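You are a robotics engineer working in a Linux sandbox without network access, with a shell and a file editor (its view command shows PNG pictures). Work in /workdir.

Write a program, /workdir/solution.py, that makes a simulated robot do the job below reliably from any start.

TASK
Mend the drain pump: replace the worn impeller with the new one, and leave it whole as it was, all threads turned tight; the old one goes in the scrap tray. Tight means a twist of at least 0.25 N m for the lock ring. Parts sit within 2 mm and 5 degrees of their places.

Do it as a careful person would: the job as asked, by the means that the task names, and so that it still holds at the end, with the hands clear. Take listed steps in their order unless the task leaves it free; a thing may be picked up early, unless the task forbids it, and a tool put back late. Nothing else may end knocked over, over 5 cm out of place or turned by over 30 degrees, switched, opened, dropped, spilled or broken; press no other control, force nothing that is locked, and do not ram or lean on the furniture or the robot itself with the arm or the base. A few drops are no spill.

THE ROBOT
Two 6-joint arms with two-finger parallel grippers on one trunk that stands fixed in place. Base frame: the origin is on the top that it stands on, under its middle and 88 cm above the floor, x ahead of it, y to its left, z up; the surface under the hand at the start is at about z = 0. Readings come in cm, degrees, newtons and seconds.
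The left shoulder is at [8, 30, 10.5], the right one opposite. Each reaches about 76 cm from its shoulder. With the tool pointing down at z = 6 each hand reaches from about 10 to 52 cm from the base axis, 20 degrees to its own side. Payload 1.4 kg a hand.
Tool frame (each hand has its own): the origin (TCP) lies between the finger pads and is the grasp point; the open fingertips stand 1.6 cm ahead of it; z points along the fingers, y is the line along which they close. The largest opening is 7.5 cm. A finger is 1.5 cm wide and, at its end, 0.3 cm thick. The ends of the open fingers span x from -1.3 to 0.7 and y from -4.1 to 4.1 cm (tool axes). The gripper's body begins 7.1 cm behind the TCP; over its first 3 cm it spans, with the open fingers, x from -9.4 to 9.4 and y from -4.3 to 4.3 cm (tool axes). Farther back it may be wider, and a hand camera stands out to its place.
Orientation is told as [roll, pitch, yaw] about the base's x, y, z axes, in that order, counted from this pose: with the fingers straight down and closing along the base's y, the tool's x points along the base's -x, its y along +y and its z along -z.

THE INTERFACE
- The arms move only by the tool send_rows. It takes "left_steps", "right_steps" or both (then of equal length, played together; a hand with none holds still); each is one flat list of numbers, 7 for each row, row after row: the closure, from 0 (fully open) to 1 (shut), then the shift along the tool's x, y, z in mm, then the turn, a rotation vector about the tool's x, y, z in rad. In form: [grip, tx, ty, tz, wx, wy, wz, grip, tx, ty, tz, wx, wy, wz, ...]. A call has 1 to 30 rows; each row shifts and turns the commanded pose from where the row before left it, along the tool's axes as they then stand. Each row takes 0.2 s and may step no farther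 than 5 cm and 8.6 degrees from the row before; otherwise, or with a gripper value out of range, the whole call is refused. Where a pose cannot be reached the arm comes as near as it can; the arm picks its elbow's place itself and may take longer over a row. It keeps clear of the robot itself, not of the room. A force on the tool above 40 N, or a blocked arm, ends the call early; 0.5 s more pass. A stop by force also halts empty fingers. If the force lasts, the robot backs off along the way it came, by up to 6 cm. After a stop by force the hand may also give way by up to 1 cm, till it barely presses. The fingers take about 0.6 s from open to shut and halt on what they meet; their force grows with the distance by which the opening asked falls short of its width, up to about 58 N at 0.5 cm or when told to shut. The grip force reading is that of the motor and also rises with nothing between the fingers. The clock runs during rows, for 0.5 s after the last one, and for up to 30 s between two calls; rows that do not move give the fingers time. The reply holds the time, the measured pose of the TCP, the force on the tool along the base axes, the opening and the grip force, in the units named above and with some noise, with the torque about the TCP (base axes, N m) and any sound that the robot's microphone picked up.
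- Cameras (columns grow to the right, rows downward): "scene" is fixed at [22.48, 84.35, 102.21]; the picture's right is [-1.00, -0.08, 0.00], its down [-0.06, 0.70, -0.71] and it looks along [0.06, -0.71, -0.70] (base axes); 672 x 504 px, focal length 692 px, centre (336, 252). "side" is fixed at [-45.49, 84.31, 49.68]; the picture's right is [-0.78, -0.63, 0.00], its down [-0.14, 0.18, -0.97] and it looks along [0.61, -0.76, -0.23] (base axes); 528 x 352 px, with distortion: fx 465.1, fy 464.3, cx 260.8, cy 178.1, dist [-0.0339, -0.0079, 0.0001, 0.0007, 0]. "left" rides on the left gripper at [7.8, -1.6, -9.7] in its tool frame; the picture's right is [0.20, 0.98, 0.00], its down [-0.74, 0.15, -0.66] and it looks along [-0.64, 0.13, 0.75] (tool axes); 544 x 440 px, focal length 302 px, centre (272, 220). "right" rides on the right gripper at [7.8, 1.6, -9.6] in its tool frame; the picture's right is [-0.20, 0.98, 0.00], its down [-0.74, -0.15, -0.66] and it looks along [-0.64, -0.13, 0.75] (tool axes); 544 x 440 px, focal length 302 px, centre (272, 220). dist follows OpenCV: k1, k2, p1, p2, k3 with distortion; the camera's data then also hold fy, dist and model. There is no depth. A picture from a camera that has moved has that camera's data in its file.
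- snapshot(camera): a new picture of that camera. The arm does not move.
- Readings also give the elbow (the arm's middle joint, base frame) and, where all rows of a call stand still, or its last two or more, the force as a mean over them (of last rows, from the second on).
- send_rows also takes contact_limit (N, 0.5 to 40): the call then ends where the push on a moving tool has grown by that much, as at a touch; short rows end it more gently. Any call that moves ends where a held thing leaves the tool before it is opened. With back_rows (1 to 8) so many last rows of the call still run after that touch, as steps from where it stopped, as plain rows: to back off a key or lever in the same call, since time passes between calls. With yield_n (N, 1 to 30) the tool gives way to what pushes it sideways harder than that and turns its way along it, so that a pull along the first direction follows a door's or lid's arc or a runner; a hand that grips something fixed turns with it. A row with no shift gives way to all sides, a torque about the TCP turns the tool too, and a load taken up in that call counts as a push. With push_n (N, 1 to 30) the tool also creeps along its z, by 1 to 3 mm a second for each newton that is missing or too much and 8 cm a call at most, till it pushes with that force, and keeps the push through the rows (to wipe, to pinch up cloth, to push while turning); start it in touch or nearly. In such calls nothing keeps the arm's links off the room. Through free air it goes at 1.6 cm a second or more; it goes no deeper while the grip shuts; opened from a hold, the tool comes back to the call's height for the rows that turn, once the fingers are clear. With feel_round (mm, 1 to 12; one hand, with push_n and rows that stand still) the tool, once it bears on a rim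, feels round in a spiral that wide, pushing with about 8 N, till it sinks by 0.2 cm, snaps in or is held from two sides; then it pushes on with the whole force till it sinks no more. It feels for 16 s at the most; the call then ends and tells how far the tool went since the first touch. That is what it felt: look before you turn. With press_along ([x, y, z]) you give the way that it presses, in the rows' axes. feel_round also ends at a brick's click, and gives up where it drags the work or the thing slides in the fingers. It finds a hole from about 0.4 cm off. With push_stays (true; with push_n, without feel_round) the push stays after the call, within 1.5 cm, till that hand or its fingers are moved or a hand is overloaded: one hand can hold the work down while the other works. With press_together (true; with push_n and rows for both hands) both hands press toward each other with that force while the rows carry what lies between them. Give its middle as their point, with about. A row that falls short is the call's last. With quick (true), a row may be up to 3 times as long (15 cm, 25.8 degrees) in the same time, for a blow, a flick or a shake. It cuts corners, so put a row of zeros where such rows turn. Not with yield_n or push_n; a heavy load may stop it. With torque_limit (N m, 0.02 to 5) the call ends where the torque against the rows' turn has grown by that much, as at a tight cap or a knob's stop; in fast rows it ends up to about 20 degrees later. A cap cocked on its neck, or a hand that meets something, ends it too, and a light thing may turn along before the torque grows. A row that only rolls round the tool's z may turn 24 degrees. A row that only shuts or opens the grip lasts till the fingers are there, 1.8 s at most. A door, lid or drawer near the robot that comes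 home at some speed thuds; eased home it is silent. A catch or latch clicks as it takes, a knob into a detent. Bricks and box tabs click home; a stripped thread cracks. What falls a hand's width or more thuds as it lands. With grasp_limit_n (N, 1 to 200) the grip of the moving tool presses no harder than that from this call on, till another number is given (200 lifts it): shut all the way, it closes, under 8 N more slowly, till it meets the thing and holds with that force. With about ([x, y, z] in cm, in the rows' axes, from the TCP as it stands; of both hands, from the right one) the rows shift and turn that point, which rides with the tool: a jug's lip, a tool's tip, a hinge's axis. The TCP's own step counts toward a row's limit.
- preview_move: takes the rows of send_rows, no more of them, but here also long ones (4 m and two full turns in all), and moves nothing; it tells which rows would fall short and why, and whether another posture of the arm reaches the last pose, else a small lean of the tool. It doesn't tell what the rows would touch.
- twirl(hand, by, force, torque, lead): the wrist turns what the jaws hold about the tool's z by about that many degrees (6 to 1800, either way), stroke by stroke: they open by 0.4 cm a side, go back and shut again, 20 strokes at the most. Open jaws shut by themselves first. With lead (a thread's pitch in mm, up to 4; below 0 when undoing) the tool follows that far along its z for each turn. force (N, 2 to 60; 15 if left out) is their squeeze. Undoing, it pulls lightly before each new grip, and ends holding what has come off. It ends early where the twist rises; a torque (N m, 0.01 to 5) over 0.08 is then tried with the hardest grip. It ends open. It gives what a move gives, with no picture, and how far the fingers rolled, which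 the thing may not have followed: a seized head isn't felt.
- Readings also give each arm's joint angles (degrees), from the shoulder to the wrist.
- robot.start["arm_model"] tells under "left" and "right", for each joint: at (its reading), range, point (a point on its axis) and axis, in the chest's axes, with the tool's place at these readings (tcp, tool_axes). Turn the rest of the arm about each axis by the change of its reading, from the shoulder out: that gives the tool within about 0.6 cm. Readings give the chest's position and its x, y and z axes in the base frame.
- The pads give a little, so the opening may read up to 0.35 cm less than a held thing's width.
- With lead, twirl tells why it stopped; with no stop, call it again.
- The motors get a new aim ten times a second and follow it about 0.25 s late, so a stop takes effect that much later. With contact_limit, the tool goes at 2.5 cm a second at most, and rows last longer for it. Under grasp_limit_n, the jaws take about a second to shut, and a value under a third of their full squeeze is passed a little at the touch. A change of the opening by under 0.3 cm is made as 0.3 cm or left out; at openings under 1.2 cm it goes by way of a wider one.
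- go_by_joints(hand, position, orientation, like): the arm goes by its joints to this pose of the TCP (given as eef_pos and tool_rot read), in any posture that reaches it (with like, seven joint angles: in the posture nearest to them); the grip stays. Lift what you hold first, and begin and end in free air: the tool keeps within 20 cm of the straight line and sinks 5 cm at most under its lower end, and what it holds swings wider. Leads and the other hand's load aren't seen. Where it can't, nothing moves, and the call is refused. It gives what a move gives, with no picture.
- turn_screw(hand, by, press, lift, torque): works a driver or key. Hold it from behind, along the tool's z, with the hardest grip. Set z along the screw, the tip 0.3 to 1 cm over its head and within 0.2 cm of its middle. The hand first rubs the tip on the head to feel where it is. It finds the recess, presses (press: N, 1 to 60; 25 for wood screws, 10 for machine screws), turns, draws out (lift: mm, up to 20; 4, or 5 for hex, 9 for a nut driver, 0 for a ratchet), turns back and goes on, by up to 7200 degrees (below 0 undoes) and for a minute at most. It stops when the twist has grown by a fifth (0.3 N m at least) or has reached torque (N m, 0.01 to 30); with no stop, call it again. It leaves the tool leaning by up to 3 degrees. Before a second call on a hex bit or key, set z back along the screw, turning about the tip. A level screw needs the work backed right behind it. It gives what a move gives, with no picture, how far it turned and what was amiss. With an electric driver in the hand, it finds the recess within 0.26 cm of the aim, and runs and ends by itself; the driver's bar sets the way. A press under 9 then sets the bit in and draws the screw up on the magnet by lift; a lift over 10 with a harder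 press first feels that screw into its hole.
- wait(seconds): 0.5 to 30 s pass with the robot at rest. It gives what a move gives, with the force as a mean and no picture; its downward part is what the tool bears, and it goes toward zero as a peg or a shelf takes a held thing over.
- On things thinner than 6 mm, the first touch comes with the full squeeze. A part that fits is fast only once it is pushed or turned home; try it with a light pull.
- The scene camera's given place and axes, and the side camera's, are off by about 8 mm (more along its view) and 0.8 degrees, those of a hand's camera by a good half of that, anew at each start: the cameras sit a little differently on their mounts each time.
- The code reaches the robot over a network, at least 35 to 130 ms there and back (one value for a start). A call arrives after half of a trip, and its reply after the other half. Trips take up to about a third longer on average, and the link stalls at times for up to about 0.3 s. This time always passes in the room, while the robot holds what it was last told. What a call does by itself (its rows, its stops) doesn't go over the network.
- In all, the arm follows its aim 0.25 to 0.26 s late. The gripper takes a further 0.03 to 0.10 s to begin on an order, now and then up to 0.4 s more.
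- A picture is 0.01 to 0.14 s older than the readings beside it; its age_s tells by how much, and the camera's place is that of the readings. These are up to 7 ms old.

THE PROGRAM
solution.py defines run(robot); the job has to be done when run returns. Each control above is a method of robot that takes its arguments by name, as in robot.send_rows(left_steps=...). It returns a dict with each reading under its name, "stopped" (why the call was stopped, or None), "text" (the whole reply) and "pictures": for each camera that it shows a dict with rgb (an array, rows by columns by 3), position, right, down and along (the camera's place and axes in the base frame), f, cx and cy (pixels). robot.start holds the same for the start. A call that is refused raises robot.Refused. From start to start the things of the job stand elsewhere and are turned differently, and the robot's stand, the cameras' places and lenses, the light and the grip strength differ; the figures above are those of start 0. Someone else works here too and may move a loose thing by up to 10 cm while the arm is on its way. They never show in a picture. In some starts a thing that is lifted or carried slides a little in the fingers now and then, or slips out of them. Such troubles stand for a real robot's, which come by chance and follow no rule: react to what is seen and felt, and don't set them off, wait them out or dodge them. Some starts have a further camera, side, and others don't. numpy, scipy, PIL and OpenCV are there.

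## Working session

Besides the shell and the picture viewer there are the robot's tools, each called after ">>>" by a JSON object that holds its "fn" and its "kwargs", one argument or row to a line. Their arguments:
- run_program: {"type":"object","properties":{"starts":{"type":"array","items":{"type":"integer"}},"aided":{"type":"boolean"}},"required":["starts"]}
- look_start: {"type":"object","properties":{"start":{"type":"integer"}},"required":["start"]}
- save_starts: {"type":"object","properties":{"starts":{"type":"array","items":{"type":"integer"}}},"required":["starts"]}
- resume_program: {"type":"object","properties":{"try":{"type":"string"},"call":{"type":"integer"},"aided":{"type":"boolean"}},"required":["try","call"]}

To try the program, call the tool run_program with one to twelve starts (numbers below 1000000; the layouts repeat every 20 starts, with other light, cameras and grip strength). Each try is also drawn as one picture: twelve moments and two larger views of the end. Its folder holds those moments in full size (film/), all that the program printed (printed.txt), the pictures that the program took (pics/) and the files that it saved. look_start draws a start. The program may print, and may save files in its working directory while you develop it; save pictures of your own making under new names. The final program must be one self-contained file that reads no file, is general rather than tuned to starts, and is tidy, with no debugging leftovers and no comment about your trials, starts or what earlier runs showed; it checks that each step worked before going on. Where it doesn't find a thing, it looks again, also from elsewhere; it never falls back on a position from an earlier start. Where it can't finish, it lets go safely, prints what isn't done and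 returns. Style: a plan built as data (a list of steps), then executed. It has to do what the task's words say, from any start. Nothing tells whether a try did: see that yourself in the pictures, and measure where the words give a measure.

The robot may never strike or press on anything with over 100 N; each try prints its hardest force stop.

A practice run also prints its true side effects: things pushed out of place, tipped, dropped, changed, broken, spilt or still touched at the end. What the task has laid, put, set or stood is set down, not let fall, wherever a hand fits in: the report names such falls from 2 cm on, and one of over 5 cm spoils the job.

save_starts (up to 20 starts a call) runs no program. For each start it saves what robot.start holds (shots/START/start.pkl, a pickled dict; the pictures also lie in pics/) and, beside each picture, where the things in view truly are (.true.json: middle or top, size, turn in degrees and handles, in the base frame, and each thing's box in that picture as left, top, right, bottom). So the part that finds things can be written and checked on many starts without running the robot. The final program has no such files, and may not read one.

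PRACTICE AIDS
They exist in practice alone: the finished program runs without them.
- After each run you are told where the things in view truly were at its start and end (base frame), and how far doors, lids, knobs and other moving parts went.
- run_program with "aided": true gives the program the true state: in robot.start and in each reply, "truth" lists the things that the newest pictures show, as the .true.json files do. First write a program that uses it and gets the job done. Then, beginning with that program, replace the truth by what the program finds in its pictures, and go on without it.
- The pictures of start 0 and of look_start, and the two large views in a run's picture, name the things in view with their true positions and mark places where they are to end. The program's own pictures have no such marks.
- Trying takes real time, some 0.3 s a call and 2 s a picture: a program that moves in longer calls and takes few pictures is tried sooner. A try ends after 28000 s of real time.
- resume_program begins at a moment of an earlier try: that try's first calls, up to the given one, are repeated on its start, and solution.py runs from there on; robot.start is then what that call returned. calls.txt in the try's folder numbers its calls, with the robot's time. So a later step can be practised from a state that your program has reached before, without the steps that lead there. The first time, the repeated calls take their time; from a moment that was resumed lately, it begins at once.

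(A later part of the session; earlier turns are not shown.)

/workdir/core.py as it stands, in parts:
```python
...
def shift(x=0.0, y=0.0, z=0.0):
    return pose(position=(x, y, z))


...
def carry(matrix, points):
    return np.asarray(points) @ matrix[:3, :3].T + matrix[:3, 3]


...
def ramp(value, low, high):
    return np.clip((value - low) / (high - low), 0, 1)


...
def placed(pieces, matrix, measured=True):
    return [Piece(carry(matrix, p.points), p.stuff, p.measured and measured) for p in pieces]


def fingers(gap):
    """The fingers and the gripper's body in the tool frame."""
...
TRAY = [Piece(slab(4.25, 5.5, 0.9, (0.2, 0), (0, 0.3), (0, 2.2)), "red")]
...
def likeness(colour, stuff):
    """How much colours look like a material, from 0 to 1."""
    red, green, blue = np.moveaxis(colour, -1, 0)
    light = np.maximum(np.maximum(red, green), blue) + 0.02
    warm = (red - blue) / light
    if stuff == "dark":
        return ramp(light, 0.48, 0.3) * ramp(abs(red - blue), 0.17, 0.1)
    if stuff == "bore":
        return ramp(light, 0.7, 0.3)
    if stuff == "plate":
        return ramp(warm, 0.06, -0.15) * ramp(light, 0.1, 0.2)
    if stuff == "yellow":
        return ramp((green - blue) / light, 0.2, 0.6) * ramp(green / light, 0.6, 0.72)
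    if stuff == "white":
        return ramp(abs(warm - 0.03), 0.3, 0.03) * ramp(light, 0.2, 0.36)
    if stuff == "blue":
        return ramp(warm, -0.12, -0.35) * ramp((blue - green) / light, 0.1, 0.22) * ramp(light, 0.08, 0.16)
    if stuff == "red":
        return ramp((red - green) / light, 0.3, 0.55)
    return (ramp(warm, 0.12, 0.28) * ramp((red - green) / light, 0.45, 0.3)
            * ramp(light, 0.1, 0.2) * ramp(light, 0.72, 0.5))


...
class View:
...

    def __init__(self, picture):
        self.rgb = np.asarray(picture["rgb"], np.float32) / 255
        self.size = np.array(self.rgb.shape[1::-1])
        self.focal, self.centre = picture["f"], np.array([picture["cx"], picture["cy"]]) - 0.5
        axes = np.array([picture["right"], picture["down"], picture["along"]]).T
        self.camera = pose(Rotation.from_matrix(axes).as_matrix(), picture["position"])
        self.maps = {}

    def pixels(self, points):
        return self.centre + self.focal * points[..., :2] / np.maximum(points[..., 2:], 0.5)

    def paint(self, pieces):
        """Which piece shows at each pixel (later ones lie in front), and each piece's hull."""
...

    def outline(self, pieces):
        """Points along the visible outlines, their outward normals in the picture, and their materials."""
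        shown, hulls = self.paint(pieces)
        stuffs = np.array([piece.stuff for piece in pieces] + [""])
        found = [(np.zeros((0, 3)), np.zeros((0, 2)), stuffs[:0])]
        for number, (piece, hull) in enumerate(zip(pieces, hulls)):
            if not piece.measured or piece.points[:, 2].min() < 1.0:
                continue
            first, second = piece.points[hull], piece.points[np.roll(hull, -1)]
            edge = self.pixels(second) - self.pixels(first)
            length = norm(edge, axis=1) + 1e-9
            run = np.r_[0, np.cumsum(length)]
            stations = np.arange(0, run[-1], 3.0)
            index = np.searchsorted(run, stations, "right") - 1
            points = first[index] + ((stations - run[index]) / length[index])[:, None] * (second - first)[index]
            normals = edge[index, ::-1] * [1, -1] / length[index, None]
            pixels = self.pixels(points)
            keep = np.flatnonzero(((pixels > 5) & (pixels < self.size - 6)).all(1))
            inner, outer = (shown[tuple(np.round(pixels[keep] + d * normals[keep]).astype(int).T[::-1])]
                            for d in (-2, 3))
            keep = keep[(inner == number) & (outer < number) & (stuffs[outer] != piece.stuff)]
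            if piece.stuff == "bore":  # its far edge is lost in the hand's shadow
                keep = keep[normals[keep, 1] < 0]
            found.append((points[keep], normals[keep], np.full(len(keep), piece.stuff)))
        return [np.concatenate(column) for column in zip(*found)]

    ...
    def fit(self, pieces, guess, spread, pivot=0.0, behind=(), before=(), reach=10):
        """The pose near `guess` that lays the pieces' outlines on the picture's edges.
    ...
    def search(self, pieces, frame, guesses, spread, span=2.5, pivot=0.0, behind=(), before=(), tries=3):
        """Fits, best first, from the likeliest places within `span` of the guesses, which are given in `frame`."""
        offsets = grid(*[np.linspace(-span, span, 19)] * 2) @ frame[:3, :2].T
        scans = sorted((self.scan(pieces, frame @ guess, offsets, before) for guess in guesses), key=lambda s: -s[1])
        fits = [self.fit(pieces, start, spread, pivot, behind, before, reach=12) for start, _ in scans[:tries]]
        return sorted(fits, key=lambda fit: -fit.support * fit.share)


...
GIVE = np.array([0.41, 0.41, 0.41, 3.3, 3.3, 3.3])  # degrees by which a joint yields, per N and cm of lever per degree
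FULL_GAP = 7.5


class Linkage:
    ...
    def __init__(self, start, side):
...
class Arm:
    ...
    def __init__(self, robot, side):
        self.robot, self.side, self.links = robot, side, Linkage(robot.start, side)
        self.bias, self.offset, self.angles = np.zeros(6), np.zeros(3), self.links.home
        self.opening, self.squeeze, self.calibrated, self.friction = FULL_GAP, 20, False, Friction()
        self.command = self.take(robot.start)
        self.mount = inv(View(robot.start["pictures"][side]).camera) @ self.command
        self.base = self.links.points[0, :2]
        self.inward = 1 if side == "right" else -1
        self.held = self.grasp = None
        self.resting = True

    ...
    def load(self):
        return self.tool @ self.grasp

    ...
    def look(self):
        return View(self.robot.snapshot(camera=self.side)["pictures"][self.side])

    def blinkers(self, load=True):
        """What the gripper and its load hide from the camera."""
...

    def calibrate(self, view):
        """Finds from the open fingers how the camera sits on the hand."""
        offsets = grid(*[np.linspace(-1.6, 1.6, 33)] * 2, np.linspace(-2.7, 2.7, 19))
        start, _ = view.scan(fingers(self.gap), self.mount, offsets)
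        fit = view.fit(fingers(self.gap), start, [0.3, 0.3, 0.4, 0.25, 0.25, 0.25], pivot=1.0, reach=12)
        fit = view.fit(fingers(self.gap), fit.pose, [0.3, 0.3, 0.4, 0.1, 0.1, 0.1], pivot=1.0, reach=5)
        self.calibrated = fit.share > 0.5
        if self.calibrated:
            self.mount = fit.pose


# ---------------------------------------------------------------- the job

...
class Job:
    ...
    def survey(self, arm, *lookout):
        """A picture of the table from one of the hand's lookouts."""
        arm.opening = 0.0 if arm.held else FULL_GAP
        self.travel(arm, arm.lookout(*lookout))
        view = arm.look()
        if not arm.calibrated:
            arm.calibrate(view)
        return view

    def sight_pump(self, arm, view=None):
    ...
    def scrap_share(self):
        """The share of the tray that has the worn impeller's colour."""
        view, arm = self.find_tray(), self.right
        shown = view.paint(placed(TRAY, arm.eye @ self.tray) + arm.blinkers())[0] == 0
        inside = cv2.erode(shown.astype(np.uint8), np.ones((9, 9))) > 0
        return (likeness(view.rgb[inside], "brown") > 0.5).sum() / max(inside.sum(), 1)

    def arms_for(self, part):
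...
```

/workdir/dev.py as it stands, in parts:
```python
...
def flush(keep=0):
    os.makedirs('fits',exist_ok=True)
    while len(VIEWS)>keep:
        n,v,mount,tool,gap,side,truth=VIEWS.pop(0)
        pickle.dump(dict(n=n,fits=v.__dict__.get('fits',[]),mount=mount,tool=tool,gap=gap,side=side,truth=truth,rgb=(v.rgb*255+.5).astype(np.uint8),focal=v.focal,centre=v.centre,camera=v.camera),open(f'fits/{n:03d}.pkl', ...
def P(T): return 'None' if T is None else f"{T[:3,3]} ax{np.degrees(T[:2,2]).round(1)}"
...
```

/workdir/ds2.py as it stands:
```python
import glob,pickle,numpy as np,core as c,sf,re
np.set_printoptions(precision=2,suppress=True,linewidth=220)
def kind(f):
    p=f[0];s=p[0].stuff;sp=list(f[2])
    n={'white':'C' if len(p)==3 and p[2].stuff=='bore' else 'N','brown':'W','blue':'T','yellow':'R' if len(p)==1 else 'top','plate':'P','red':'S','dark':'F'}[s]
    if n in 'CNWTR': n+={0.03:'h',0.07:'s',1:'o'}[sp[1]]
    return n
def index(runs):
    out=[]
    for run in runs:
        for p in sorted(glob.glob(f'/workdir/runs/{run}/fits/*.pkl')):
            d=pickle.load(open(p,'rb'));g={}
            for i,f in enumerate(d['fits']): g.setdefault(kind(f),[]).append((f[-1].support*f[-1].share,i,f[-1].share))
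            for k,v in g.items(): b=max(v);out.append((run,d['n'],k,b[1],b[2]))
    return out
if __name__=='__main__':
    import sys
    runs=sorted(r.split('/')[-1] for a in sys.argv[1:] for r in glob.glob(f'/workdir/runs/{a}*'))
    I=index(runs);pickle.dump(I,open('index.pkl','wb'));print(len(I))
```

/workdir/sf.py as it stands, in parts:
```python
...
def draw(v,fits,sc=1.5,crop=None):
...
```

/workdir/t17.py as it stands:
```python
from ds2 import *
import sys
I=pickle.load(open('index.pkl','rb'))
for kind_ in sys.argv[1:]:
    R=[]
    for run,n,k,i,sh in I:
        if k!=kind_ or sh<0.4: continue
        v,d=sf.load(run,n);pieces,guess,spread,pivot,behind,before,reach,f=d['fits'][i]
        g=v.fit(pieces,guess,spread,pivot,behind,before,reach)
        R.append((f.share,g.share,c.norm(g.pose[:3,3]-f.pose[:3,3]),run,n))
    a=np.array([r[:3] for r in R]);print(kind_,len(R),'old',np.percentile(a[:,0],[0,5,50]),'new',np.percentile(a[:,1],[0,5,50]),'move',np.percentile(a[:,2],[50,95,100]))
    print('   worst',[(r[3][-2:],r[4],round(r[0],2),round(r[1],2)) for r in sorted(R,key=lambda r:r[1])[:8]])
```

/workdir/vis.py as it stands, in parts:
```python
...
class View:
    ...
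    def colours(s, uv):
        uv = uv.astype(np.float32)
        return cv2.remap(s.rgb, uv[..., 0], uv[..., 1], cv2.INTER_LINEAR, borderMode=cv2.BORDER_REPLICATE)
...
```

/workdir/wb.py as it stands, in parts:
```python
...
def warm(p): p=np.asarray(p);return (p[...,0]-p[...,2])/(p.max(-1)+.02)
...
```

```bash
cd /workdir && timeout 500 python wb.py 2>/dev/null | awk '{print}' | cut -c1-140; python err.py 029 030 034
```

```text
029_start20     r fin 0.24 w+0.16 med+0.19 t+0.02 | white 0.73 w+0.13 t+0.03 | board 0.75 w+0.40 t+0.06
029_start20     l fin 0.14 w+0.20 med+0.18 t+0.02 | white 0.58 w+0.07 t+0.02 | board 0.65 w+0.35 t+0.05
029_start22     r fin 0.26 w+0.03 med+0.03 t+0.01 | white 0.78 w+0.01 t+0.01 | board 0.73 w+0.30 t+0.04
029_start22     l fin 0.18 w+0.01 med-0.02 t+0.01 | white 0.80 w-0.04 t+0.01 | board 0.78 w+0.23 t+0.05
029_start24     r fin 0.25 w+0.13 med+0.16 t+0.01 | white 0.87 w+0.09 t+0.03 | board 0.84 w+0.37 t+0.05
029_start24     l fin 0.16 w+0.21 med+0.17 t+0.02 | white 0.73 w+0.05 t+0.02 | board 0.78 w+0.29 t+0.06
029_start25     r fin 0.28 w+0.14 med+0.20 t-0.01 | white 0.77 w+0.12 t+0.01 | board 0.67 w+0.38 t+0.03
029_start25     l fin 0.21 w+0.11 med+0.08 t-0.01 | white 0.77 w-0.01 t+0.00 | board 0.81 w+0.26 t+0.05
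029_start26     r fin 0.19 w+0.18 med+0.18 t-0.01 | white 0.78 w+0.09 t+0.01 | board 0.78 w+0.34 t+0.04
029_start26     l fin 0.16 w+0.19 med+0.15 t+0.01 | white 0.72 w+0.06 t+0.01 | board 0.85 w+0.28 t+0.05
029_start27     r fin 0.20 w+0.19 med+0.21 t+0.02 | white 0.67 w+0.12 t+0.03 | board 0.64 w+0.39 t+0.05
029_start27     l fin 0.19 w+0.18 med+0.16 t+0.01 | white 0.79 w+0.05 t+0.01 | board 0.77 w+0.31 t+0.05
029_start28     r fin 0.19 w+0.16 med+0.15 t+0.00 | white 0.73 w+0.07 t+0.01 | board 0.70 w+0.36 t+0.04
029_start28     l fin 0.19 w+0.18 med+0.15 t+0.01 | white 0.81 w+0.03 t+0.02 | board 0.87 w+0.26 t+0.06
029_start30     r fin 0.24 w+0.13 med+0.16 t-0.01 | white 0.72 w+0.08 t+0.01 | board 0.64 w+0.35 t+0.03
029_start30     l fin 0.17 w+0.09 med+0.08 t-0.02 | white 0.66 w-0.01 t-0.01 | board 0.73 w+0.21 t+0.03
029_start31     r fin 0.19 w+0.24 med+0.23 t-0.00 | white 0.70 w+0.13 t+0.02 | board 0.70 w+0.35 t+0.04
029_start31     l fin 0.15 w+0.23 med+0.20 t+0.00 | white 0.69 w+0.04 t+0.01 | board 0.77 w+0.28 t+0.05
029_start32     r fin 0.15 w+0.18 med+0.20 t-0.02 | white 0.65 w+0.09 t+0.01 | board 0.59 w+0.38 t+0.01
029_start32     l fin 0.16 w+0.22 med+0.18 t-0.01 | white 0.65 w+0.03 t+0.00 | board 0.75 w+0.27 t+0.04
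029_start34     r fin 0.20 w+0.14 med+0.17 t+0.00 | white 0.69 w+0.08 t+0.02 | board 0.65 w+0.38 t+0.04
029_start34     l fin 0.15 w+0.23 med+0.16 t-0.02 | white 0.80 w+0.08 t-0.01 | board 0.87 w+0.31 t+0.03
029_start37     r fin 0.22 w+0.14 med+0.19 t+0.03 | white 0.82 w+0.08 t+0.02 | board 0.78 w+0.34 t+0.06
029_start37     l fin 0.21 w+0.18 med+0.16 t+0.02 | white 0.84 w+0.06 t+0.01 | board 0.82 w+0.34 t+0.06
030_start20     r fin 0.24 w+0.15 med+0.22 t+0.02 | white 0.69 w+0.13 t+0.03 | board 0.71 w+0.39 t+0.06
030_start20     l fin 0.14 w+0.20 med+0.18 t+0.02 | white 0.59 w+0.06 t+0.01 | board 0.65 w+0.35 t+0.06
030_start21     r fin 0.28 w+0.10 med+0.12 t+0.01 | white 0.77 w+0.12 t+0.01 | board 0.75 w+0.38 t+0.04
030_start21     l fin 0.22 w+0.15 med+0.15 t+0.02 | white 0.79 w+0.09 t+0.02 | board 0.80 w+0.33 t+0.04
030_start23     r fin 0.19 w+0.12 med+0.17 t-0.02 | white 0.76 w+0.09 t-0.01 | board 0.70 w+0.39 t+0.02
030_start23     l fin 0.22 w+0.18 med+0.16 t-0.02 | white 0.85 w+0.09 t-0.00 | board 0.85 w+0.32 t+0.03
030_start31     r fin 0.19 w+0.23 med+0.24 t-0.00 | white 0.75 w+0.14 t+0.02 | board 0.74 w+0.35 t+0.04
030_start31     l fin 0.15 w+0.23 med+0.20 t+0.00 | white 0.69 w+0.04 t+0.01 | board 0.75 w+0.27 t+0.05
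030_start33     r fin 0.20 w+0.24 med+0.26 t+0.02 | white 0.71 w+0.14 t+0.03 | board 0.69 w+0.42 t+0.05
030_start33     l fin 0.17 w+0.25 med+0.21 t+0.02 | white 0.77 w+0.05 t+0.02 | board 0.78 w+0.30 t+0.06
030_start35     r fin 0.17 w+0.16 med+0.20 t-0.02 | white 0.66 w+0.15 t+0.01 | board 0.63 w+0.41 t+0.03
030_start35     l fin 0.13 w+0.27 med+0.21 t-0.05 | white 0.79 w+0.09 t-0.02 | board 0.80 w+0.37 t+0.02
030_start36     r fin 0.19 w+0.26 med+0.26 t-0.04 | white 0.80 w+0.16 t-0.02 | board 0.80 w+0.39 t-0.00
030_start36     l fin 0.18 w+0.27 med+0.26 t-0.01 | white 0.63 w+0.15 t-0.00 | board 0.81 w+0.32 t+0.03
030_start38     r fin 0.18 w+0.13 med+0.13 t-0.00 | white nan w+nan t+nan | board nan w+nan t+nan
030_start38     l fin 0.20 w+0.25 med+0.25 t-0.01 | white nan w+nan t+nan | board nan w+nan t+nan
030_start39     r fin 0.25 w+0.15 med+0.21 t-0.01 | white 0.68 w+0.13 t+0.02 | board 0.73 w+0.40 t+0.04
030_start39     l fin 0.21 w+0.26 med+0.24 t-0.00 | white 0.81 w+0.10 t+0.01 | board 0.78 w+0.40 t+0.05
030_start46     r fin 0.21 w+0.08 med+0.12 t-0.02 | white 0.72 w+0.05 t-0.00 | board 0.72 w+0.26 t+0.03
030_start46     l fin 0.16 w+0.19 med+0.13 t-0.03 | white 0.78 w+0.02 t-0.02 | board 0.89 w+0.25 t+0.02
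030_start48     r fin 0.18 w+0.12 med+0.16 t+0.03 | white 0.64 w+0.06 t+0.03 | board 0.59 w+0.37 t+0.06
030_start48     l fin 0.14 w+0.21 med+0.18 t+0.02 | white 0.67 w+0.05 t+0.02 | board 0.70 w+0.39 t+0.05
034_start10051  r fin 0.21 w+0.12 med+0.18 t-0.00 | white 0.65 w+0.11 t+0.01 | board 0.62 w+0.35 t+0.02
034_start10051  l fin 0.20 w+0.17 med+0.16 t-0.01 | white 0.74 w+0.06 t+0.00 | board 0.73 w+0.33 t+0.03
034_start1040   r fin 0.21 w+0.21 med+0.20 t-0.00 | white 0.77 w+0.17 t-0.00 | board 0.71 w+0.43 t+0.01
034_start1040   l fin 0.15 w+0.16 med+0.13 t-0.00 | white 0.69 w+0.08 t+0.01 | board 0.69 w+0.34 t+0.03
034_start2041   r fin 0.15 w+0.25 med+0.26 t+0.05 | white 0.57 w+0.17 t+0.05 | board 0.60 w+0.40 t+0.07
034_start2041   l fin 0.14 w+0.32 med+0.31 t+0.04 | white 0.73 w+0.17 t+0.04 | board 0.84 w+0.39 t+0.07
034_start3042   r fin 0.18 w+0.22 med+0.23 t-0.01 | white 0.80 w+0.13 t+0.01 | board 0.79 w+0.36 t+0.03
034_start3042   l fin 0.13 w+0.22 med+0.18 t+0.00 | white 0.67 w+0.06 t+0.01 | board 0.75 w+0.30 t+0.05
034_start36     r fin 0.19 w+0.26 med+0.28 t-0.04 | white 0.75 w+0.13 t-0.03 | board 0.78 w+0.34 t-0.01
034_start36     l fin 0.18 w+0.27 med+0.26 t-0.01 | white 0.71 w+0.12 t+0.00 | board 0.80 w+0.33 t+0.03
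034_start38     r fin 0.18 w+0.13 med+0.19 t-0.00 | white 0.68 w+0.12 t+0.02 | board 0.70 w+0.37 t+0.06
034_start38     l fin 0.20 w+0.25 med+0.25 t-0.01 | white 0.78 w+0.14 t-0.00 | board 0.83 w+0.40 t+0.04
034_start4043   r fin 0.17 w+0.16 med+0.18 t-0.01 | white 0.76 w+0.07 t+0.01 | board 0.79 w+0.30 t+0.04
034_start4043   l fin 0.18 w+0.17 med+0.15 t-0.01 | white 0.81 w+0.04 t+0.00 | board 0.93 w+0.21 t+0.03
034_start5044   r fin 0.23 w+0.16 med+0.16 t+0.00 | white 0.78 w+0.07 t+0.01 | board 0.94 w+0.23 t+0.04
034_start5044   l fin 0.16 w+0.04 med-0.02 t+0.02 | white nan w+nan t+nan | board nan w+nan t+nan
034_start6045   r fin 0.16 w+0.09 med+0.11 t+0.00 | white 0.64 w+0.05 t+0.03 | board 0.57 w+0.35 t+0.03
034_start6045   l fin 0.11 w+0.24 med+0.18 t+0.00 | white 0.56 w+0.07 t+0.01 | board 0.64 w+0.36 t+0.03
034_start7047   r fin 0.23 w+0.18 med+0.17 t+0.05 | white 0.78 w+0.16 t+0.05 | board 0.80 w+0.40 t+0.06
034_start7047   l fin 0.22 w+0.20 med+0.19 t+0.03 | white 0.79 w+0.07 t+0.01 | board 0.72 w+0.37 t+0.05
034_start9050   r fin 0.18 w+0.12 med+0.14 t+0.02 | white 0.71 w+0.09 t+0.03 | board 0.64 w+0.37 t+0.04
034_start9050   l fin 0.21 w+0.15 med+0.14 t+0.02 | white 0.69 w+0.04 t+0.01 | board 0.77 w+0.30 t+0.05
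('C', 'r') 28 mean [-0.03 -0.02 -0.07  9.83] sd [0.11 0.06 0.17 1.61]
('N', 'l') 31 mean [ 0.15  0.01 -0.13 15.6 ] sd [0.07 0.03 0.05 4.03]
     029_start31 [ 0.11  0.04 -0.14  9.32] 4
     029_start28 [ 0.1   0.03 -0.1   9.84] 5
     030_start31 [ 0.15  0.03 -0.17 10.  ] 3
     030_start48 [ 0.07 -0.02 -0.11 10.17] 3
     030_start39 [ 0.14  0.04 -0.22 10.72] 4
     029_start34 [ 0.1  -0.01 -0.09 11.2 ] 4
     034_start10051 [ 0.24  0.04 -0.22 12.23] 3
     034_start7047 [ 0.16  0.03 -0.18 12.7 ] 3
     029_start30 [ 0.17  0.03 -0.11 14.  ] 6
     029_start24 [ 0.08 -0.03 -0.04 14.03] 3
     029_start37 [ 0.17  0.02 -0.11 14.5 ] 3
     030_start35 [ 0.09  0.   -0.11 14.6 ] 3
     034_start6045 [ 0.2  -0.01 -0.11 14.6 ] 3
     029_start27 [ 0.13  0.07 -0.17 14.75] 6
     030_start23 [ 0.17 -0.04 -0.16 14.87] 6
     029_start25 [ 0.13 -0.02 -0.11 14.93] 3
     029_start32 [ 0.17  0.05 -0.1  15.03] 3
     029_start22 [ 0.17 -0.02 -0.16 15.03] 3
     034_start36 [ 0.06 -0.01 -0.06 15.5 ] 4
     034_start9050 [ 0.13  0.02 -0.11 16.34] 5
     034_start38 [ 0.18  0.   -0.08 17.03] 7
     030_start33 [ 0.14 -0.01 -0.17 17.13] 3
     030_start36 [ 0.07 -0.01 -0.08 17.23] 7
     034_start3042 [ 0.09 -0.01 -0.1  17.27] 3
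     034_start4043 [ 0.18  0.01 -0.09 17.8 ] 7
     030_start20 [ 0.12  0.03 -0.12 19.12] 4
     030_start21 [ 0.28  0.04 -0.2  20.33] 4
     034_start2041 [ 0.03 -0.   -0.16 21.83] 7
     029_start26 [ 0.27  0.04 -0.16 22.2 ] 3
     034_start1040 [ 0.32  0.06 -0.2  24.39] 22
     030_start46 [ 0.25  0.03 -0.14 24.88] 4
('R', 'r') 27 mean [-0.12 -0.    0.02 11.69] sd [0.09 0.08 0.05 1.7 ]
('T', 'l') 2 mean [ 0.15  0.08 -0.07 13.63] sd [0.08 0.04 0.07 0.3 ]
('T', 'r') 28 mean [ 0.04 -0.02 -0.02 10.02] sd [0.14 0.07 0.13 1.62]
```

```bash
cd /workdir && cat sf.py; cat lg.sh; ./lg.sh 034_start5044 0 40 220 | grep -v -E 'File|\^|snap (left|right)$' | head -60
```

```text
#!/usr/bin/env python
"""sf.py run n[:fitidx] ... [--crop x0,y0,x1,y1] [--sc s] [--cols c] [--raw] : pictures with the model outlines of a fit (default: best)"""
import sys,pickle,numpy as np,cv2,core as c
np.set_printoptions(precision=2,suppress=True,linewidth=200)
def load(run,n):
    d=pickle.load(open(f'/workdir/runs/{run}/fits/{int(n):03d}.pkl','rb'))
    v=c.View.__new__(c.View);v.rgb=d['rgb'].astype(np.float32)/255;v.size=np.array(v.rgb.shape[1::-1]);v.focal=d['focal'];v.centre=d['centre'];v.camera=d['camera'];v.maps={}
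    return v,d
def draw(v,fits,sc=1.5,crop=None):
    im=cv2.resize((v.rgb[...,::-1]**0.8*255).astype(np.uint8),None,fx=sc,fy=sc,interpolation=cv2.INTER_CUBIC)
    for pieces,guess,spread,pivot,behind,before,reach,f in fits:
        P,N,S=v.outline([*behind,*c.placed(pieces,f.pose),*before])
        if len(P)<2: continue
        px=v.pixels(P);m,t=v.edges(px,N,S,2.5)
        for p,mm,tt in zip(px,m,t):
            cv2.circle(im,tuple(np.round(((p+.5)*sc-.5)*16).astype(int)),14,(0,255,0) if tt>.3 and abs(mm)<1.2 else (0,0,255) if tt>.3 else (255,0,255),-1,cv2.LINE_AA,4)
    if crop: im=im[int(crop[1]*sc):int(crop[3]*sc),int(crop[0]*sc):int(crop[2]*sc)]
    return np.ascontiguousarray(im)
def sheet(ims,cols,path='/workdir/v/a.png'):
    while len(ims)%cols: ims.append(ims[0]*0)
    cv2.imwrite(path,np.vstack([np.hstack(ims[i:i+cols]) for i in range(0,len(ims),cols)]))
if __name__=='__main__':
    a=sys.argv[1:];opt=lambda k,d:(a.pop(a.index(k)+1),a.remove(k))[0] if k in a else d
    crop=opt('--crop',None);crop=crop and list(map(int,crop.split(',')));sc=float(opt('--sc',1));cols=int(opt('--cols',2));raw='--raw' in a and not a.remove('--raw')
    ims=[]
    for s in a:
        if '_start' in s: run=s;continue
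        n,*i=s.split(':');v,d=load(run,n);F=d['fits']
        if i: F=[F[int(k)] for k in i[0].split(',')]
        else:
            g={}
            for f in F: g.setdefault((len(f[0]),f[0][0].stuff),[]).append(f)
            F=[max(x,key=lambda f:f[-1].support*f[-1].share) for x in g.values()]
        print(n,[(f[0][0].stuff,round(f[-1].support),round(f[-1].share,2)) for f in F])
        im=draw(v,[] if raw else F,sc,crop);cv2.putText(im,n,(4,14),0,.5,(0,255,255),1);ims.append(im)
    sheet(ims,min(cols,len(ims)))
#!/bin/bash
# lg.sh run from to : compact log between call numbers
awk -v a=$2 -v b=$3 '/^#/{n=substr($1,2)+0} n>=a&&n<=b' runs/$1/log.txt | grep -v 'snap [a-z]* $' | sed -E 's/ off\[[^]]*\] bias\[[^]]*\]//; s/, / /g; s/ +/ /g; s/\[ /[/g; s/ \]/]/g' | cut -c1-${4:-230}
== 0 find the pump 0s [0. -0.15 0. -0.15 0. 0. 0.3 1.05 0.95 0.85 0.6 0.7]
#1 t4 r survey/travel/go n18 p[20.5 -13.78 21.65] F[1.8 1.1 2.9] T[-0.01 0.06 0.04] g7.5/0.1 T[32.0 -5.0 11.6]y-90t0 C[32.0 -5.0 13.0]y-90t0 N[28.7 8.4 2.7]y-109t0 R[32.0 -5.0 11.0]y-90t0 P[32.0 -5.0 5.9]y-90t0 S[39.0 -2
== 1 find the scrap tray 7s [0.08 0.36 -0.15 -0.19 0.27 -0.09 0.32 0.92 0.91 0.86 0.67 0.68]
#3 t8 r survey/travel/go n12 p[27.94 -24.11 19.03] F[-1.7 1.0 -2.6] T[0.02 -0.05 0.01] g7.5/0.1 
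 sight_tray True [38.59 -25.51 0.57] ax[0.4 0.] sup101 sh0.88
== 2 measure the left hand against the pump 12s [-0.06 0.18 -0.41 0.01 0.27 -0.2 0.41 0.79 1.09 1. 0.67 0.65]
#5 t11 r withdraw/travel/go n6 p[26.03 -25.11 19.55] F[1.3 1.7 1.7] T[-0.03 -0.03 -0.03] g7.5/0.1 
#6 t15 l survey/travel/go n19 p[25.28 3.77 21.91] F[-1.6 3.3 -2.5] T[0.02 0.07 0.0] g7.5/0.1 
 sight_pump sup45 sh0.21 tcp[-7. 8.92 22.08]
== 3 find the new impeller 21s [0.01 0.25 -0.39 0. 0.07 -0.06 0.37 0.75 1.1 1. 0.81 0.54]
#8 t18 l survey/travel/go n11 p[24.33 17.19 19.89] F[1.6 -0.7 1.9] T[-0.02 -0.01 0.05] g7.5/0.0 
 sight_loose new impeller None sup17 sh0.46
#10 t21 l survey/travel/go n10 p[17.43 10.76 19.49] F[-0.7 1.2 -1.9] T[0.03 0.02 0.03] g7.5/0.1 
 sight_loose new impeller None sup14 sh0.47
#12 t25 l survey/travel/go n15 p[27.95 24.3 19.33] F[-2.3 0.2 -1.6] T[0.0 0.07 -0.06] g7.5/0.1 
 sight_loose new impeller None sup7 sh0.19
#14 t28 l survey/travel/go n9 p[25.59 19.15 15.31] F[-0.4 0.2 1.4] T[0.01 0.0 0.01] g7.5/0.1 
 sight_loose new impeller None sup8 sh0.17
#16 t31 l survey/travel/go n13 p[15.6 10.23 15.82] F[0.5 0.3 1.1] T[0.03 -0.02 -0.01] g7.5/0.1 
 sight_loose new impeller None sup8 sh0.17
#18 t36 l withdraw/travel/go n19 p[26.29 30.4 19.58] F[-1.0 -0.2 -1.7] T[0.03 0.04 0.03] g7.5/0.1 
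#19 t38 r survey/travel/go n10 p[24.86 -17.15 19.47] F[-1.2 -1.6 -2.6] T[-0.01 0.04 -0.02] g7.5/0.0 
 sight_loose new impeller [27.81 8.44 0.84] ax[-0.1 -0.1] sup30 sh0.79
== 4 undo the lock ring 51s [0.06 0.05 -0.19 0.04 0.1 -0.01 0.41 0.59 0.95 0.98 0.79 0.5]
#21 t41 r round_ring/travel/go n11 p[32.23 -5.29 18.87] F[-2.2 -2.3 -1.9] T[0.03 -0.04 -0.04] g7.5/0.1 
 sight_pump sup239 sh0.82 tcp[0.09 0.14 18.96]
#23 t43 r undo_ring/round_ring/go n6 p[32.14 -5.57 14.77] F[0.0 0.1 0.5] T[-0.04 0.02 -0.01] g7.5/0.1 
 sight_pump sup310 sh0.84 tcp[-0.07 -0.03 14.83]
#25 t45 r undo_ring/round_ring/go n5 p[32.1 -5.59 12.26] F[-3.9 -1.9 -1.7] T[0.04 -0.01 0.05] g7.5/0.1 
 sight_pump sup367 sh0.85 tcp[-0.02 0.01 12.13]
#27 t47 r undo_ring/swing/go n4 p[32.07 -5.41 12.54] F[-2.3 -0.8 -0.5] T[-0.01 -0.05 -0.01] g7.5/0.1 
 sight_pump sup344 sh0.84 tcp[-0.04 0.16 12.4]
 sight_seated [0.04 0.02 9.9] ax[0.2 0.2] sup89 sh0.88
#29 t48 r undo_ring/grip_ring/go n3 p[32.23 -5.47 12.52] F[0.2 0.8 1.6] T[-0.08 -0.01 0.02] g7.5/0.1 
#30 t49 r undo_ring/grip_ring/relax n1 p[32.21 -5.48 12.55] F[-1.1 -0.6 -0.9] T[-0.02 -0.02 0.05] g7.5/0.0 
#31 t50 r grip n3 p[32.2 -5.49 12.56] F[-2.1 -1.5 -0.9] T[0.13 0.01 0.06] g5.77/41.7 
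#32 t56 r undo_ring/swing/go n24 p[31.95 -5.4 12.31] F[3.1 3.8 7.0] T[-0.27 0.35 -0.03] g5.77/41.6 R[32.0 -5.0 11.1]y19t0 
#33 t57 r undo_ring/open_round_ring/relax n1 p[31.97 -5.43 12.31] F[1.6 1.7 3.7] T[-0.31 0.3 -0.02] g5.77/41.8 
#34 t58 r grip n3 p[31.97 -5.44 12.31] F[1.1 0.6 1.2] T[-0.02 0.0 0.02] g7.47/0.1 
#35 t64 r undo_ring/swing/go n24 p[32.04 -5.64 12.53] F[-2.5 -0.3 -1.3] T[0.03 0.01 0.05] g7.47/0.0 
 sight_pump sup253 sh0.82 tcp[-0.11 -0.03 12.36]
 sight_seated [0.04 0.02 9.97] ax[0.4 0.2] sup93 sh0.88
#37 t65 r undo_ring/grip_ring/go n3 p[32.1 -5.57 12.42] F[-1.3 -0.8 0.0] T[-0.02 0.07 0.02] g7.47/0.0 
#38 t66 r undo_ring/grip_ring/relax n1 p[32.05 -5.53 12.43] F[1.0 0.3 0.3] T[0.0 0.03 0.0] g7.47/0.1 
#39 t68 r grip n3 p[32.07 -5.55 12.43] F[1.4 1.1 1.5] T[-0.03 0.02 0.01] g5.75/41.0 
#40 t73 r undo_ring/swing/go n24 p[32.15 -5.53 12.21] F[2.1 3.0 4.4] T[0.19 0.02 -0.09] g5.75/40.4 R[32.0 -5.0 11.2]y129t0 
```

```bash
cd /workdir && python sf.py 034_start5044 9 11 20 7 --raw --cols 2
```

```text
9 [('white', 17, 0.46)]
11 [('white', 14, 0.47)]
20 [('white', 30, 0.79)]
7 [('dark', 220, 0.93), ('plate', 193, 0.89)]
```

View /workdir/v/a.png

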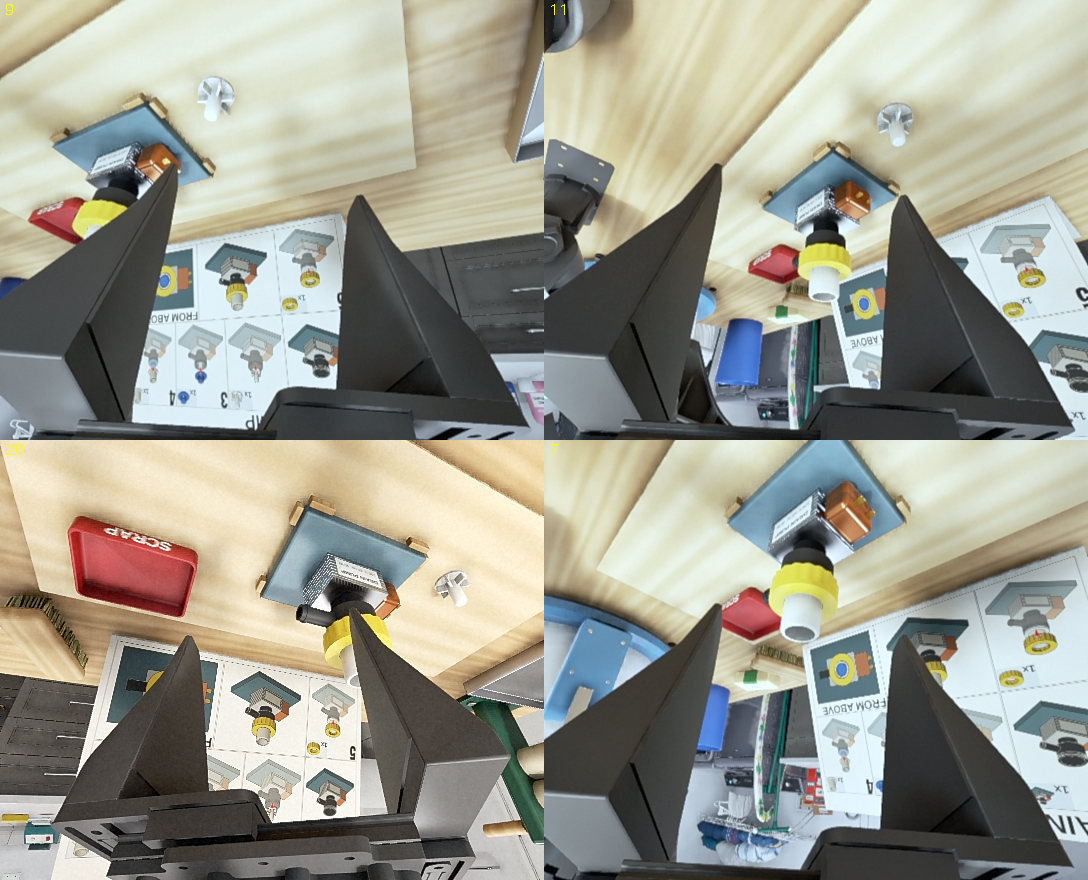

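```bash
cd /workdir && python - <<'EOF'
s=open('core.py').read()
def rep(a,b,n=1):
    global s
    assert s.count(a)==n,(a,s.count(a))
    s=s.replace(a,b)
rep('''    if stuff == "white":
        return ramp(abs(warm - 0.03), 0.3, 0.03) * ramp(light, 0.2, 0.36)
''','''    if stuff == "white":  # in glare all colours pale, so there a little warmth counts for more
        return ramp(abs(warm * (1 + 2.2 * np.maximum(light - 0.7, 0)) - 0.03), 0.3, 0.03) * ramp(light, 0.2, 0.36)
''')
rep('''    def __init__(self, picture):
        self.rgb = np.asarray(picture["rgb"], np.float32) / 255
''','''    def __init__(self, picture, gains=1.0):
        self.rgb = (np.asarray(picture["rgb"]) / 255 * gains).astype(np.float32)
''')
rep('''    def outline(self, pieces):
''','''    def colours(self, pieces, before=()):
        """The colours of the pixels that lie well inside the pieces' outline."""
        shown = self.paint([*pieces, *before])[0]
        return self.rgb[cv2.erode(((shown >= 0) & (shown < len(pieces))).astype(np.uint8), np.ones((9, 9))) > 0]

    def outline(self, pieces):
''')
rep('''        shown = view.paint(placed(TRAY, arm.eye @ self.tray) + arm.blinkers())[0] == 0
        inside = cv2.erode(shown.astype(np.uint8), np.ones((9, 9))) > 0
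        return (likeness(view.rgb[inside], "brown") > 0.5).sum() / max(inside.sum(), 1)
''','''        colours = view.colours(placed(TRAY, arm.eye @ self.tray), arm.blinkers())
        return (likeness(colours, "brown") > 0.5).sum() / max(len(colours), 1)
''')
rep('''        self.base = self.links.points[0, :2]
''','''        self.base, self.gains = self.links.points[0, :2], np.ones(3)
''')
rep('''["pictures"][self.side])

    def blinkers''','''["pictures"][self.side], self.gains)

    def blinkers''')
rep('''    def calibrate(self, view):
        """Finds from the open fingers how the camera sits on the hand."""
''','''    def calibrate(self):
        """Finds from the open fingers how the camera sits on the hand, and what colour cast it has."""
        view = self.look()
''')
rep('''        if self.calibrated:
            self.mount = fit.pose
''','''        if self.calibrated:
            self.mount = fit.pose
            gains = (FINGER_COLOUR / view.colours(placed(fingers(self.gap)[:4], self.mount)).mean(0)) ** 0.7
            self.gains = gains / gains.mean()
''')
rep('''        view = arm.look()
        if not arm.calibrated:
            arm.calibrate(view)
        return view
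''','''        if not arm.calibrated:
            arm.calibrate()
        return arm.look()
''')
rep('''FULL_GAP = 7.5
''','''FULL_GAP = 7.5
FINGER_COLOUR = np.array([1.0, 0.91, 0.81])
''')
open('core.py','w').write(s)
EOF
cat > gains.py <<'EOF'
import glob,os,pickle,numpy as np,core as c,sf
G={}
for r in sorted(glob.glob('runs/0*_start*')):
    run=os.path.basename(r)
    if run[:3] not in('029','030','034'): continue
    for f in sorted(glob.glob(f'runs/{run}/fits/*.pkl'))[:8]:
        v,d=sf.load(run,os.path.basename(f)[:-4],raw=True)
        if (run,d['side']) in G: continue
        F=[x for x in d['fits'] if x[0][0].stuff=='dark']
        if not F: continue
        g=(c.FINGER_COLOUR/v.colours(c.placed(c.fingers(d['gap'])[:4],F[-1][-1].pose)).mean(0))**0.7
        G[run,d['side']]=g/g.mean()
pickle.dump(G,open('gains.pkl','wb'))
a=np.array(list(G.values()));print(len(G),a.min(0),a.mean(0),a.max(0))
EOF
python - <<'EOF'
s=open('/workdir/sf.py').read()
s=s.replace("def load(run,n):","import os\nGAINS=pickle.load(open('/workdir/gains.pkl','rb')) if os.path.exists('/workdir/gains.pkl') else {}\ndef load(run,n,raw=False):")
s=s.replace("v.rgb=d['rgb'].astype(np.float32)/255;","v.rgb=(d['rgb']/255*(1 if raw else GAINS.get((run,d['side']),1))).astype(np.float32);")
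open('/workdir/sf.py','w').write(s)
s=open('/workdir/dev.py').read()
s=s.replace("rgb=(v.rgb*255+.5).astype(np.uint8)","rgb=np.clip(v.rgb*255+.5,0,255).astype(np.uint8)")
open('/workdir/dev.py','w').write(s)
EOF
python gains.py && python ds2.py 029 030 034 && timeout 550 python t17.py No Co
```

```text
68 [0.92 0.96 0.92] [0.99 1.   1.01] [1.07 1.03 1.12]
5222
No 221 old [0.41 0.56 0.74] new [0.16 0.55 0.75] move [0.01 0.36 0.58]
   worst [('44', 201, 0.42, 0.16), ('44', 215, 0.48, 0.31), ('44', 9, 0.46, 0.34), ('44', 199, 0.41, 0.35), ('44', 11, 0.47, 0.37), ('42', 160, 0.43, 0.42), ('44', 221, 0.56, 0.44), ('47', 113, 0.46, 0.46)]
Co 183 old [0.41 0.53 0.84] new [0.   0.59 0.85] move [0.02 0.47 1.94]
   worst [('32', 137, 0.46, 0.0), ('20', 134, 0.44, 0.14), ('46', 130, 0.47, 0.15), ('20', 134, 0.45, 0.18), ('36', 131, 0.54, 0.37), ('21', 188, 0.41, 0.42), ('41', 251, 0.49, 0.49), ('41', 259, 0.49, 0.5)]
```

```bash
cd /workdir && cat > t21.py <<'EOF'
import sf,core as c,numpy as np,cv2,sys
ims=[]
for n in (9,11,199,201,215,221):
    v,d=sf.load('034_start5044',n)
    F=[f for f in d['fits'] if f[0][0].stuff=='white']
    f=max(F,key=lambda f:f[-1].support*f[-1].share)
    p=v.pixels(c.carry(f[-1].pose,[0,0,1.5])).astype(int)
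    x0,y0=np.clip(p-60,0,[544-120,440-120])
    cr=v.rgb[y0:y0+120,x0:x0+120]
    L=c.likeness(cr,'white')
    light=cr.max(-1)+.02;warm=(cr[...,0]-cr[...,2])/light
    g=v.fit(*f[:7])
    print(n,d['side'],sf.GAINS['034_start5044',d['side']],f[-1].share,g.share,'board',cr[:8].reshape(-1,3).mean(0),warm[:8].mean())
    a=cv2.resize(np.clip(cr[...,::-1]*255,0,255).astype(np.uint8),None,fx=2,fy=2)
    b=cv2.resize(np.repeat((L*255).astype(np.uint8)[...,None],3,2),None,fx=2,fy=2)
    w=cv2.resize(np.repeat(np.clip((warm+.1)*255/.5,0,255).astype(np.uint8)[...,None],3,2),None,fx=2,fy=2)
    e=sf.draw(v,[(*f[:7],g)],2,(x0,y0,x0+120,y0+120))
    ims.append(np.vstack([a,b,w,e]))
cv2.imwrite('v/a.png',np.hstack(ims))
EOF
python t21.py
```

```text
9 left [1.06 0.99 0.94] 0.463037974976495 0.3440507670613796 board [0.49 0.53 0.5 ] -0.0286606
11 left [1.06 0.99 0.94] 0.4683799881866013 0.3681123789282575 board [0.49 0.52 0.47] -0.03721479
199 left [1.06 0.99 0.94] 0.41225636345999583 0.35316246274028434 board [0.51 0.56 0.53] -0.029283056
201 left [1.06 0.99 0.94] 0.41754009671833203 0.15788002650518926 board [0.46 0.47 0.45] 0.057069983
215 left [1.06 0.99 0.94] 0.47609847011526674 0.3129233704198657 board [0.49 0.53 0.5 ] -0.02190841
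221 left [1.06 0.99 0.94] 0.5555555555555556 0.44207673003708103 board [0.32 0.42 0.47] -0.31205317
```

View /workdir/v/a.png

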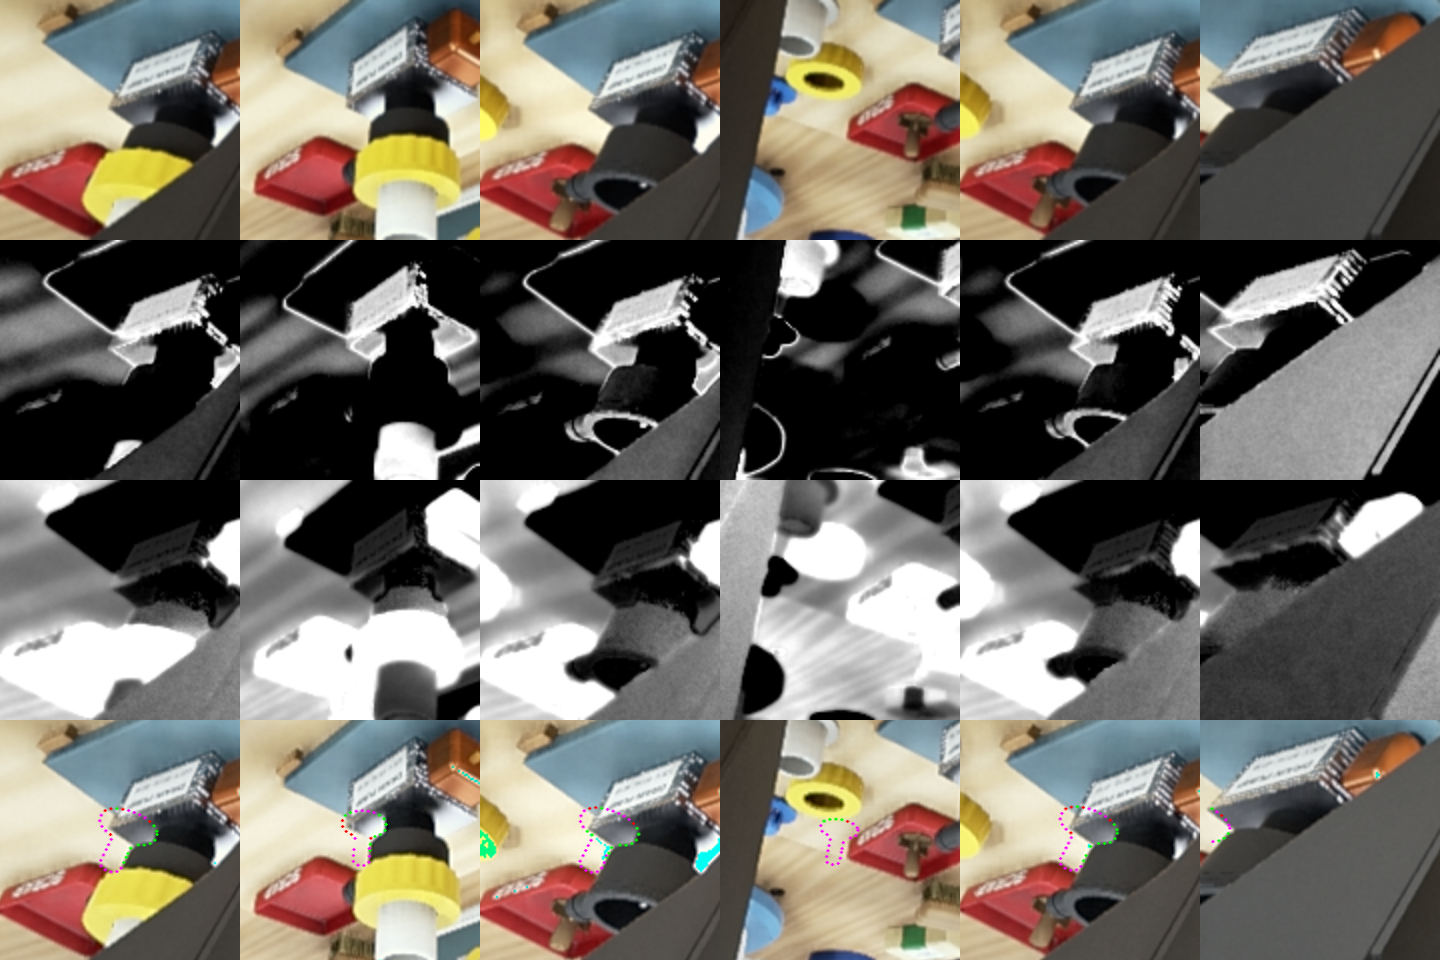

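```bash
cd /workdir && cat > t22.py <<'EOF'
import sys,pickle,numpy as np,sf,core as c,core_v5 as o,time
from numpy.linalg import inv
from multiprocessing import Pool
I=pickle.load(open('index.pkl','rb'))
def one(a):
    run,n,k,i,sh=a
    v,d=sf.load(run,n);key=k[0];T=d['truth'].get(key)
    if T is None or T[0][2]>3.2: return
    part={'N':'NEW','C':'COVER'}[key]
    pos=np.array(T[0])-[0,0,1.78];eye=d['mount']@inv(d['tool'])
    p=c.carry(eye,pos+[0,0,1.5]);px=v.pixels(p)
    if p[2]<3 or (px<15).any() or (px>v.size-15).any(): return
    before=d['fits'][i][5]
    if v.paint(before)[0][int(px[1]),int(px[0])]>=0: return
    out=[]
    for m,raw in((o,True),(c,False)):
        w,_=sf.load(run,n,raw);w.__class__=m.View;P=getattr(m,part)
        f=w.search(P.pieces,eye,[m.shift(*pos)],[1,1,.4,1.5,1.5,.01],pivot=P.pinch,before=before)[0]
        out+=[f.share,f.support,np.linalg.norm((inv(eye)@f.pose)[:2,3]-pos[:2])]
    return (run,n,k,d['side'],*out)
if __name__=='__main__':
    R=[r for r in Pool(2).map(one,[x for x in I if x[2] in('No','Co')]) if r]
    for k in('No','Co'):
        S=[r for r in R if r[2]==k];a=np.array([r[4:] for r in S])
        print(k,len(S),'old',np.percentile(a[:,0],[0,2,5,25,50]),'new',np.percentile(a[:,3],[0,2,5,25,50]))
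        for r in sorted(S,key=lambda r:min(r[4],r[7]))[:14]: print('   ',r[:4],np.round(r[4:],2))
EOF
timeout 570 python t22.py
```

```text
No 235 old [0.03 0.09 0.15 0.64 0.72] new [0.5  0.56 0.6  0.68 0.75]
    ('034_start5044', 197, 'No', 'left') [ 0.03  2.49  1.57  0.77 61.33  0.58]
    ('034_start5044', 181, 'No', 'left') [ 0.07  5.11  1.57  0.72 56.64  0.55]
    ('034_start5044', 213, 'No', 'left') [ 0.07  4.95  3.08  0.73 59.88  0.62]
    ('034_start5044', 229, 'No', 'left') [ 0.07  5.25  3.06  0.77 62.22  0.6 ]
    ('034_start5044', 183, 'No', 'left') [ 0.08  3.58  3.56  0.86 36.    0.28]
    ('034_start5044', 203, 'No', 'left') [ 0.09  4.93  2.84  0.82 45.82  0.22]
    ('034_start5044', 13, 'No', 'left') [ 0.1   5.62  2.91  0.7  40.8   0.29]
    ('034_start5044', 187, 'No', 'left') [ 0.11  6.09  2.94  0.88 49.    0.19]
    ('034_start5044', 9, 'No', 'left') [ 0.11  4.97  3.44  0.9  38.    0.22]
    ('034_start5044', 199, 'No', 'left') [ 0.11  4.78  3.41  0.77 33.97  0.28]
    ('034_start5044', 219, 'No', 'left') [ 0.12  6.54  2.93  0.86 48.    0.17]
    ('034_start5044', 215, 'No', 'left') [ 0.14  6.31  3.44  0.87 36.57  0.17]
    ('034_start5044', 201, 'No', 'left') [ 0.15  6.49  1.54  0.89 37.42  0.27]
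    ('034_start5044', 185, 'No', 'left') [ 0.16  6.98  1.53  0.83 35.    0.45]
Co 181 old [0.36 0.48 0.62 0.74 0.85] new [0.48 0.58 0.65 0.78 0.86]
    ('034_start2041', 271, 'Co', 'right') [ 0.36 49.94  2.85  0.52 72.68  2.33]
    ('034_start2041', 269, 'Co', 'right') [ 0.44 63.94  2.53  0.59 88.05  2.2 ]
    ('034_start2041', 243, 'Co', 'right') [ 0.47 68.08  2.74  0.57 84.56  2.21]
    ('034_start2041', 241, 'Co', 'right') [ 0.47 67.28  2.58  0.6  88.55  2.18]
    ('034_start2041', 259, 'Co', 'right') [ 0.5  70.9   2.67  0.48 71.26  2.36]
    ('034_start2041', 251, 'Co', 'right') [ 0.49 70.71  2.63  0.51 73.98  2.62]
    ('034_start3042', 137, 'Co', 'right') [ 0.55 36.7   1.09  0.62 41.6   1.06]
    ('034_start36', 234, 'Co', 'right') [  0.58  89.42   1.46   0.86 135.55   1.25]
    ('034_start2041', 239, 'Co', 'right') [ 0.59 81.59  2.45  0.68 94.53  2.13]
    ('034_start2041', 267, 'Co', 'right') [ 0.65 93.75  2.52  0.61 88.1   2.44]
    ('034_start2041', 249, 'Co', 'right') [ 0.62 86.76  2.51  0.68 97.5   2.2 ]
    ('030_start46', 239, 'Co', 'right') [ 0.69 94.94  1.18  0.64 87.4   1.29]
    ('034_start3042', 238, 'Co', 'right') [  0.64  98.32   1.1    0.71 109.28   1.08]
    ('030_start35', 231, 'Co', 'right') [  0.71 103.74   0.6    0.65  95.31   0.6 ]
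```

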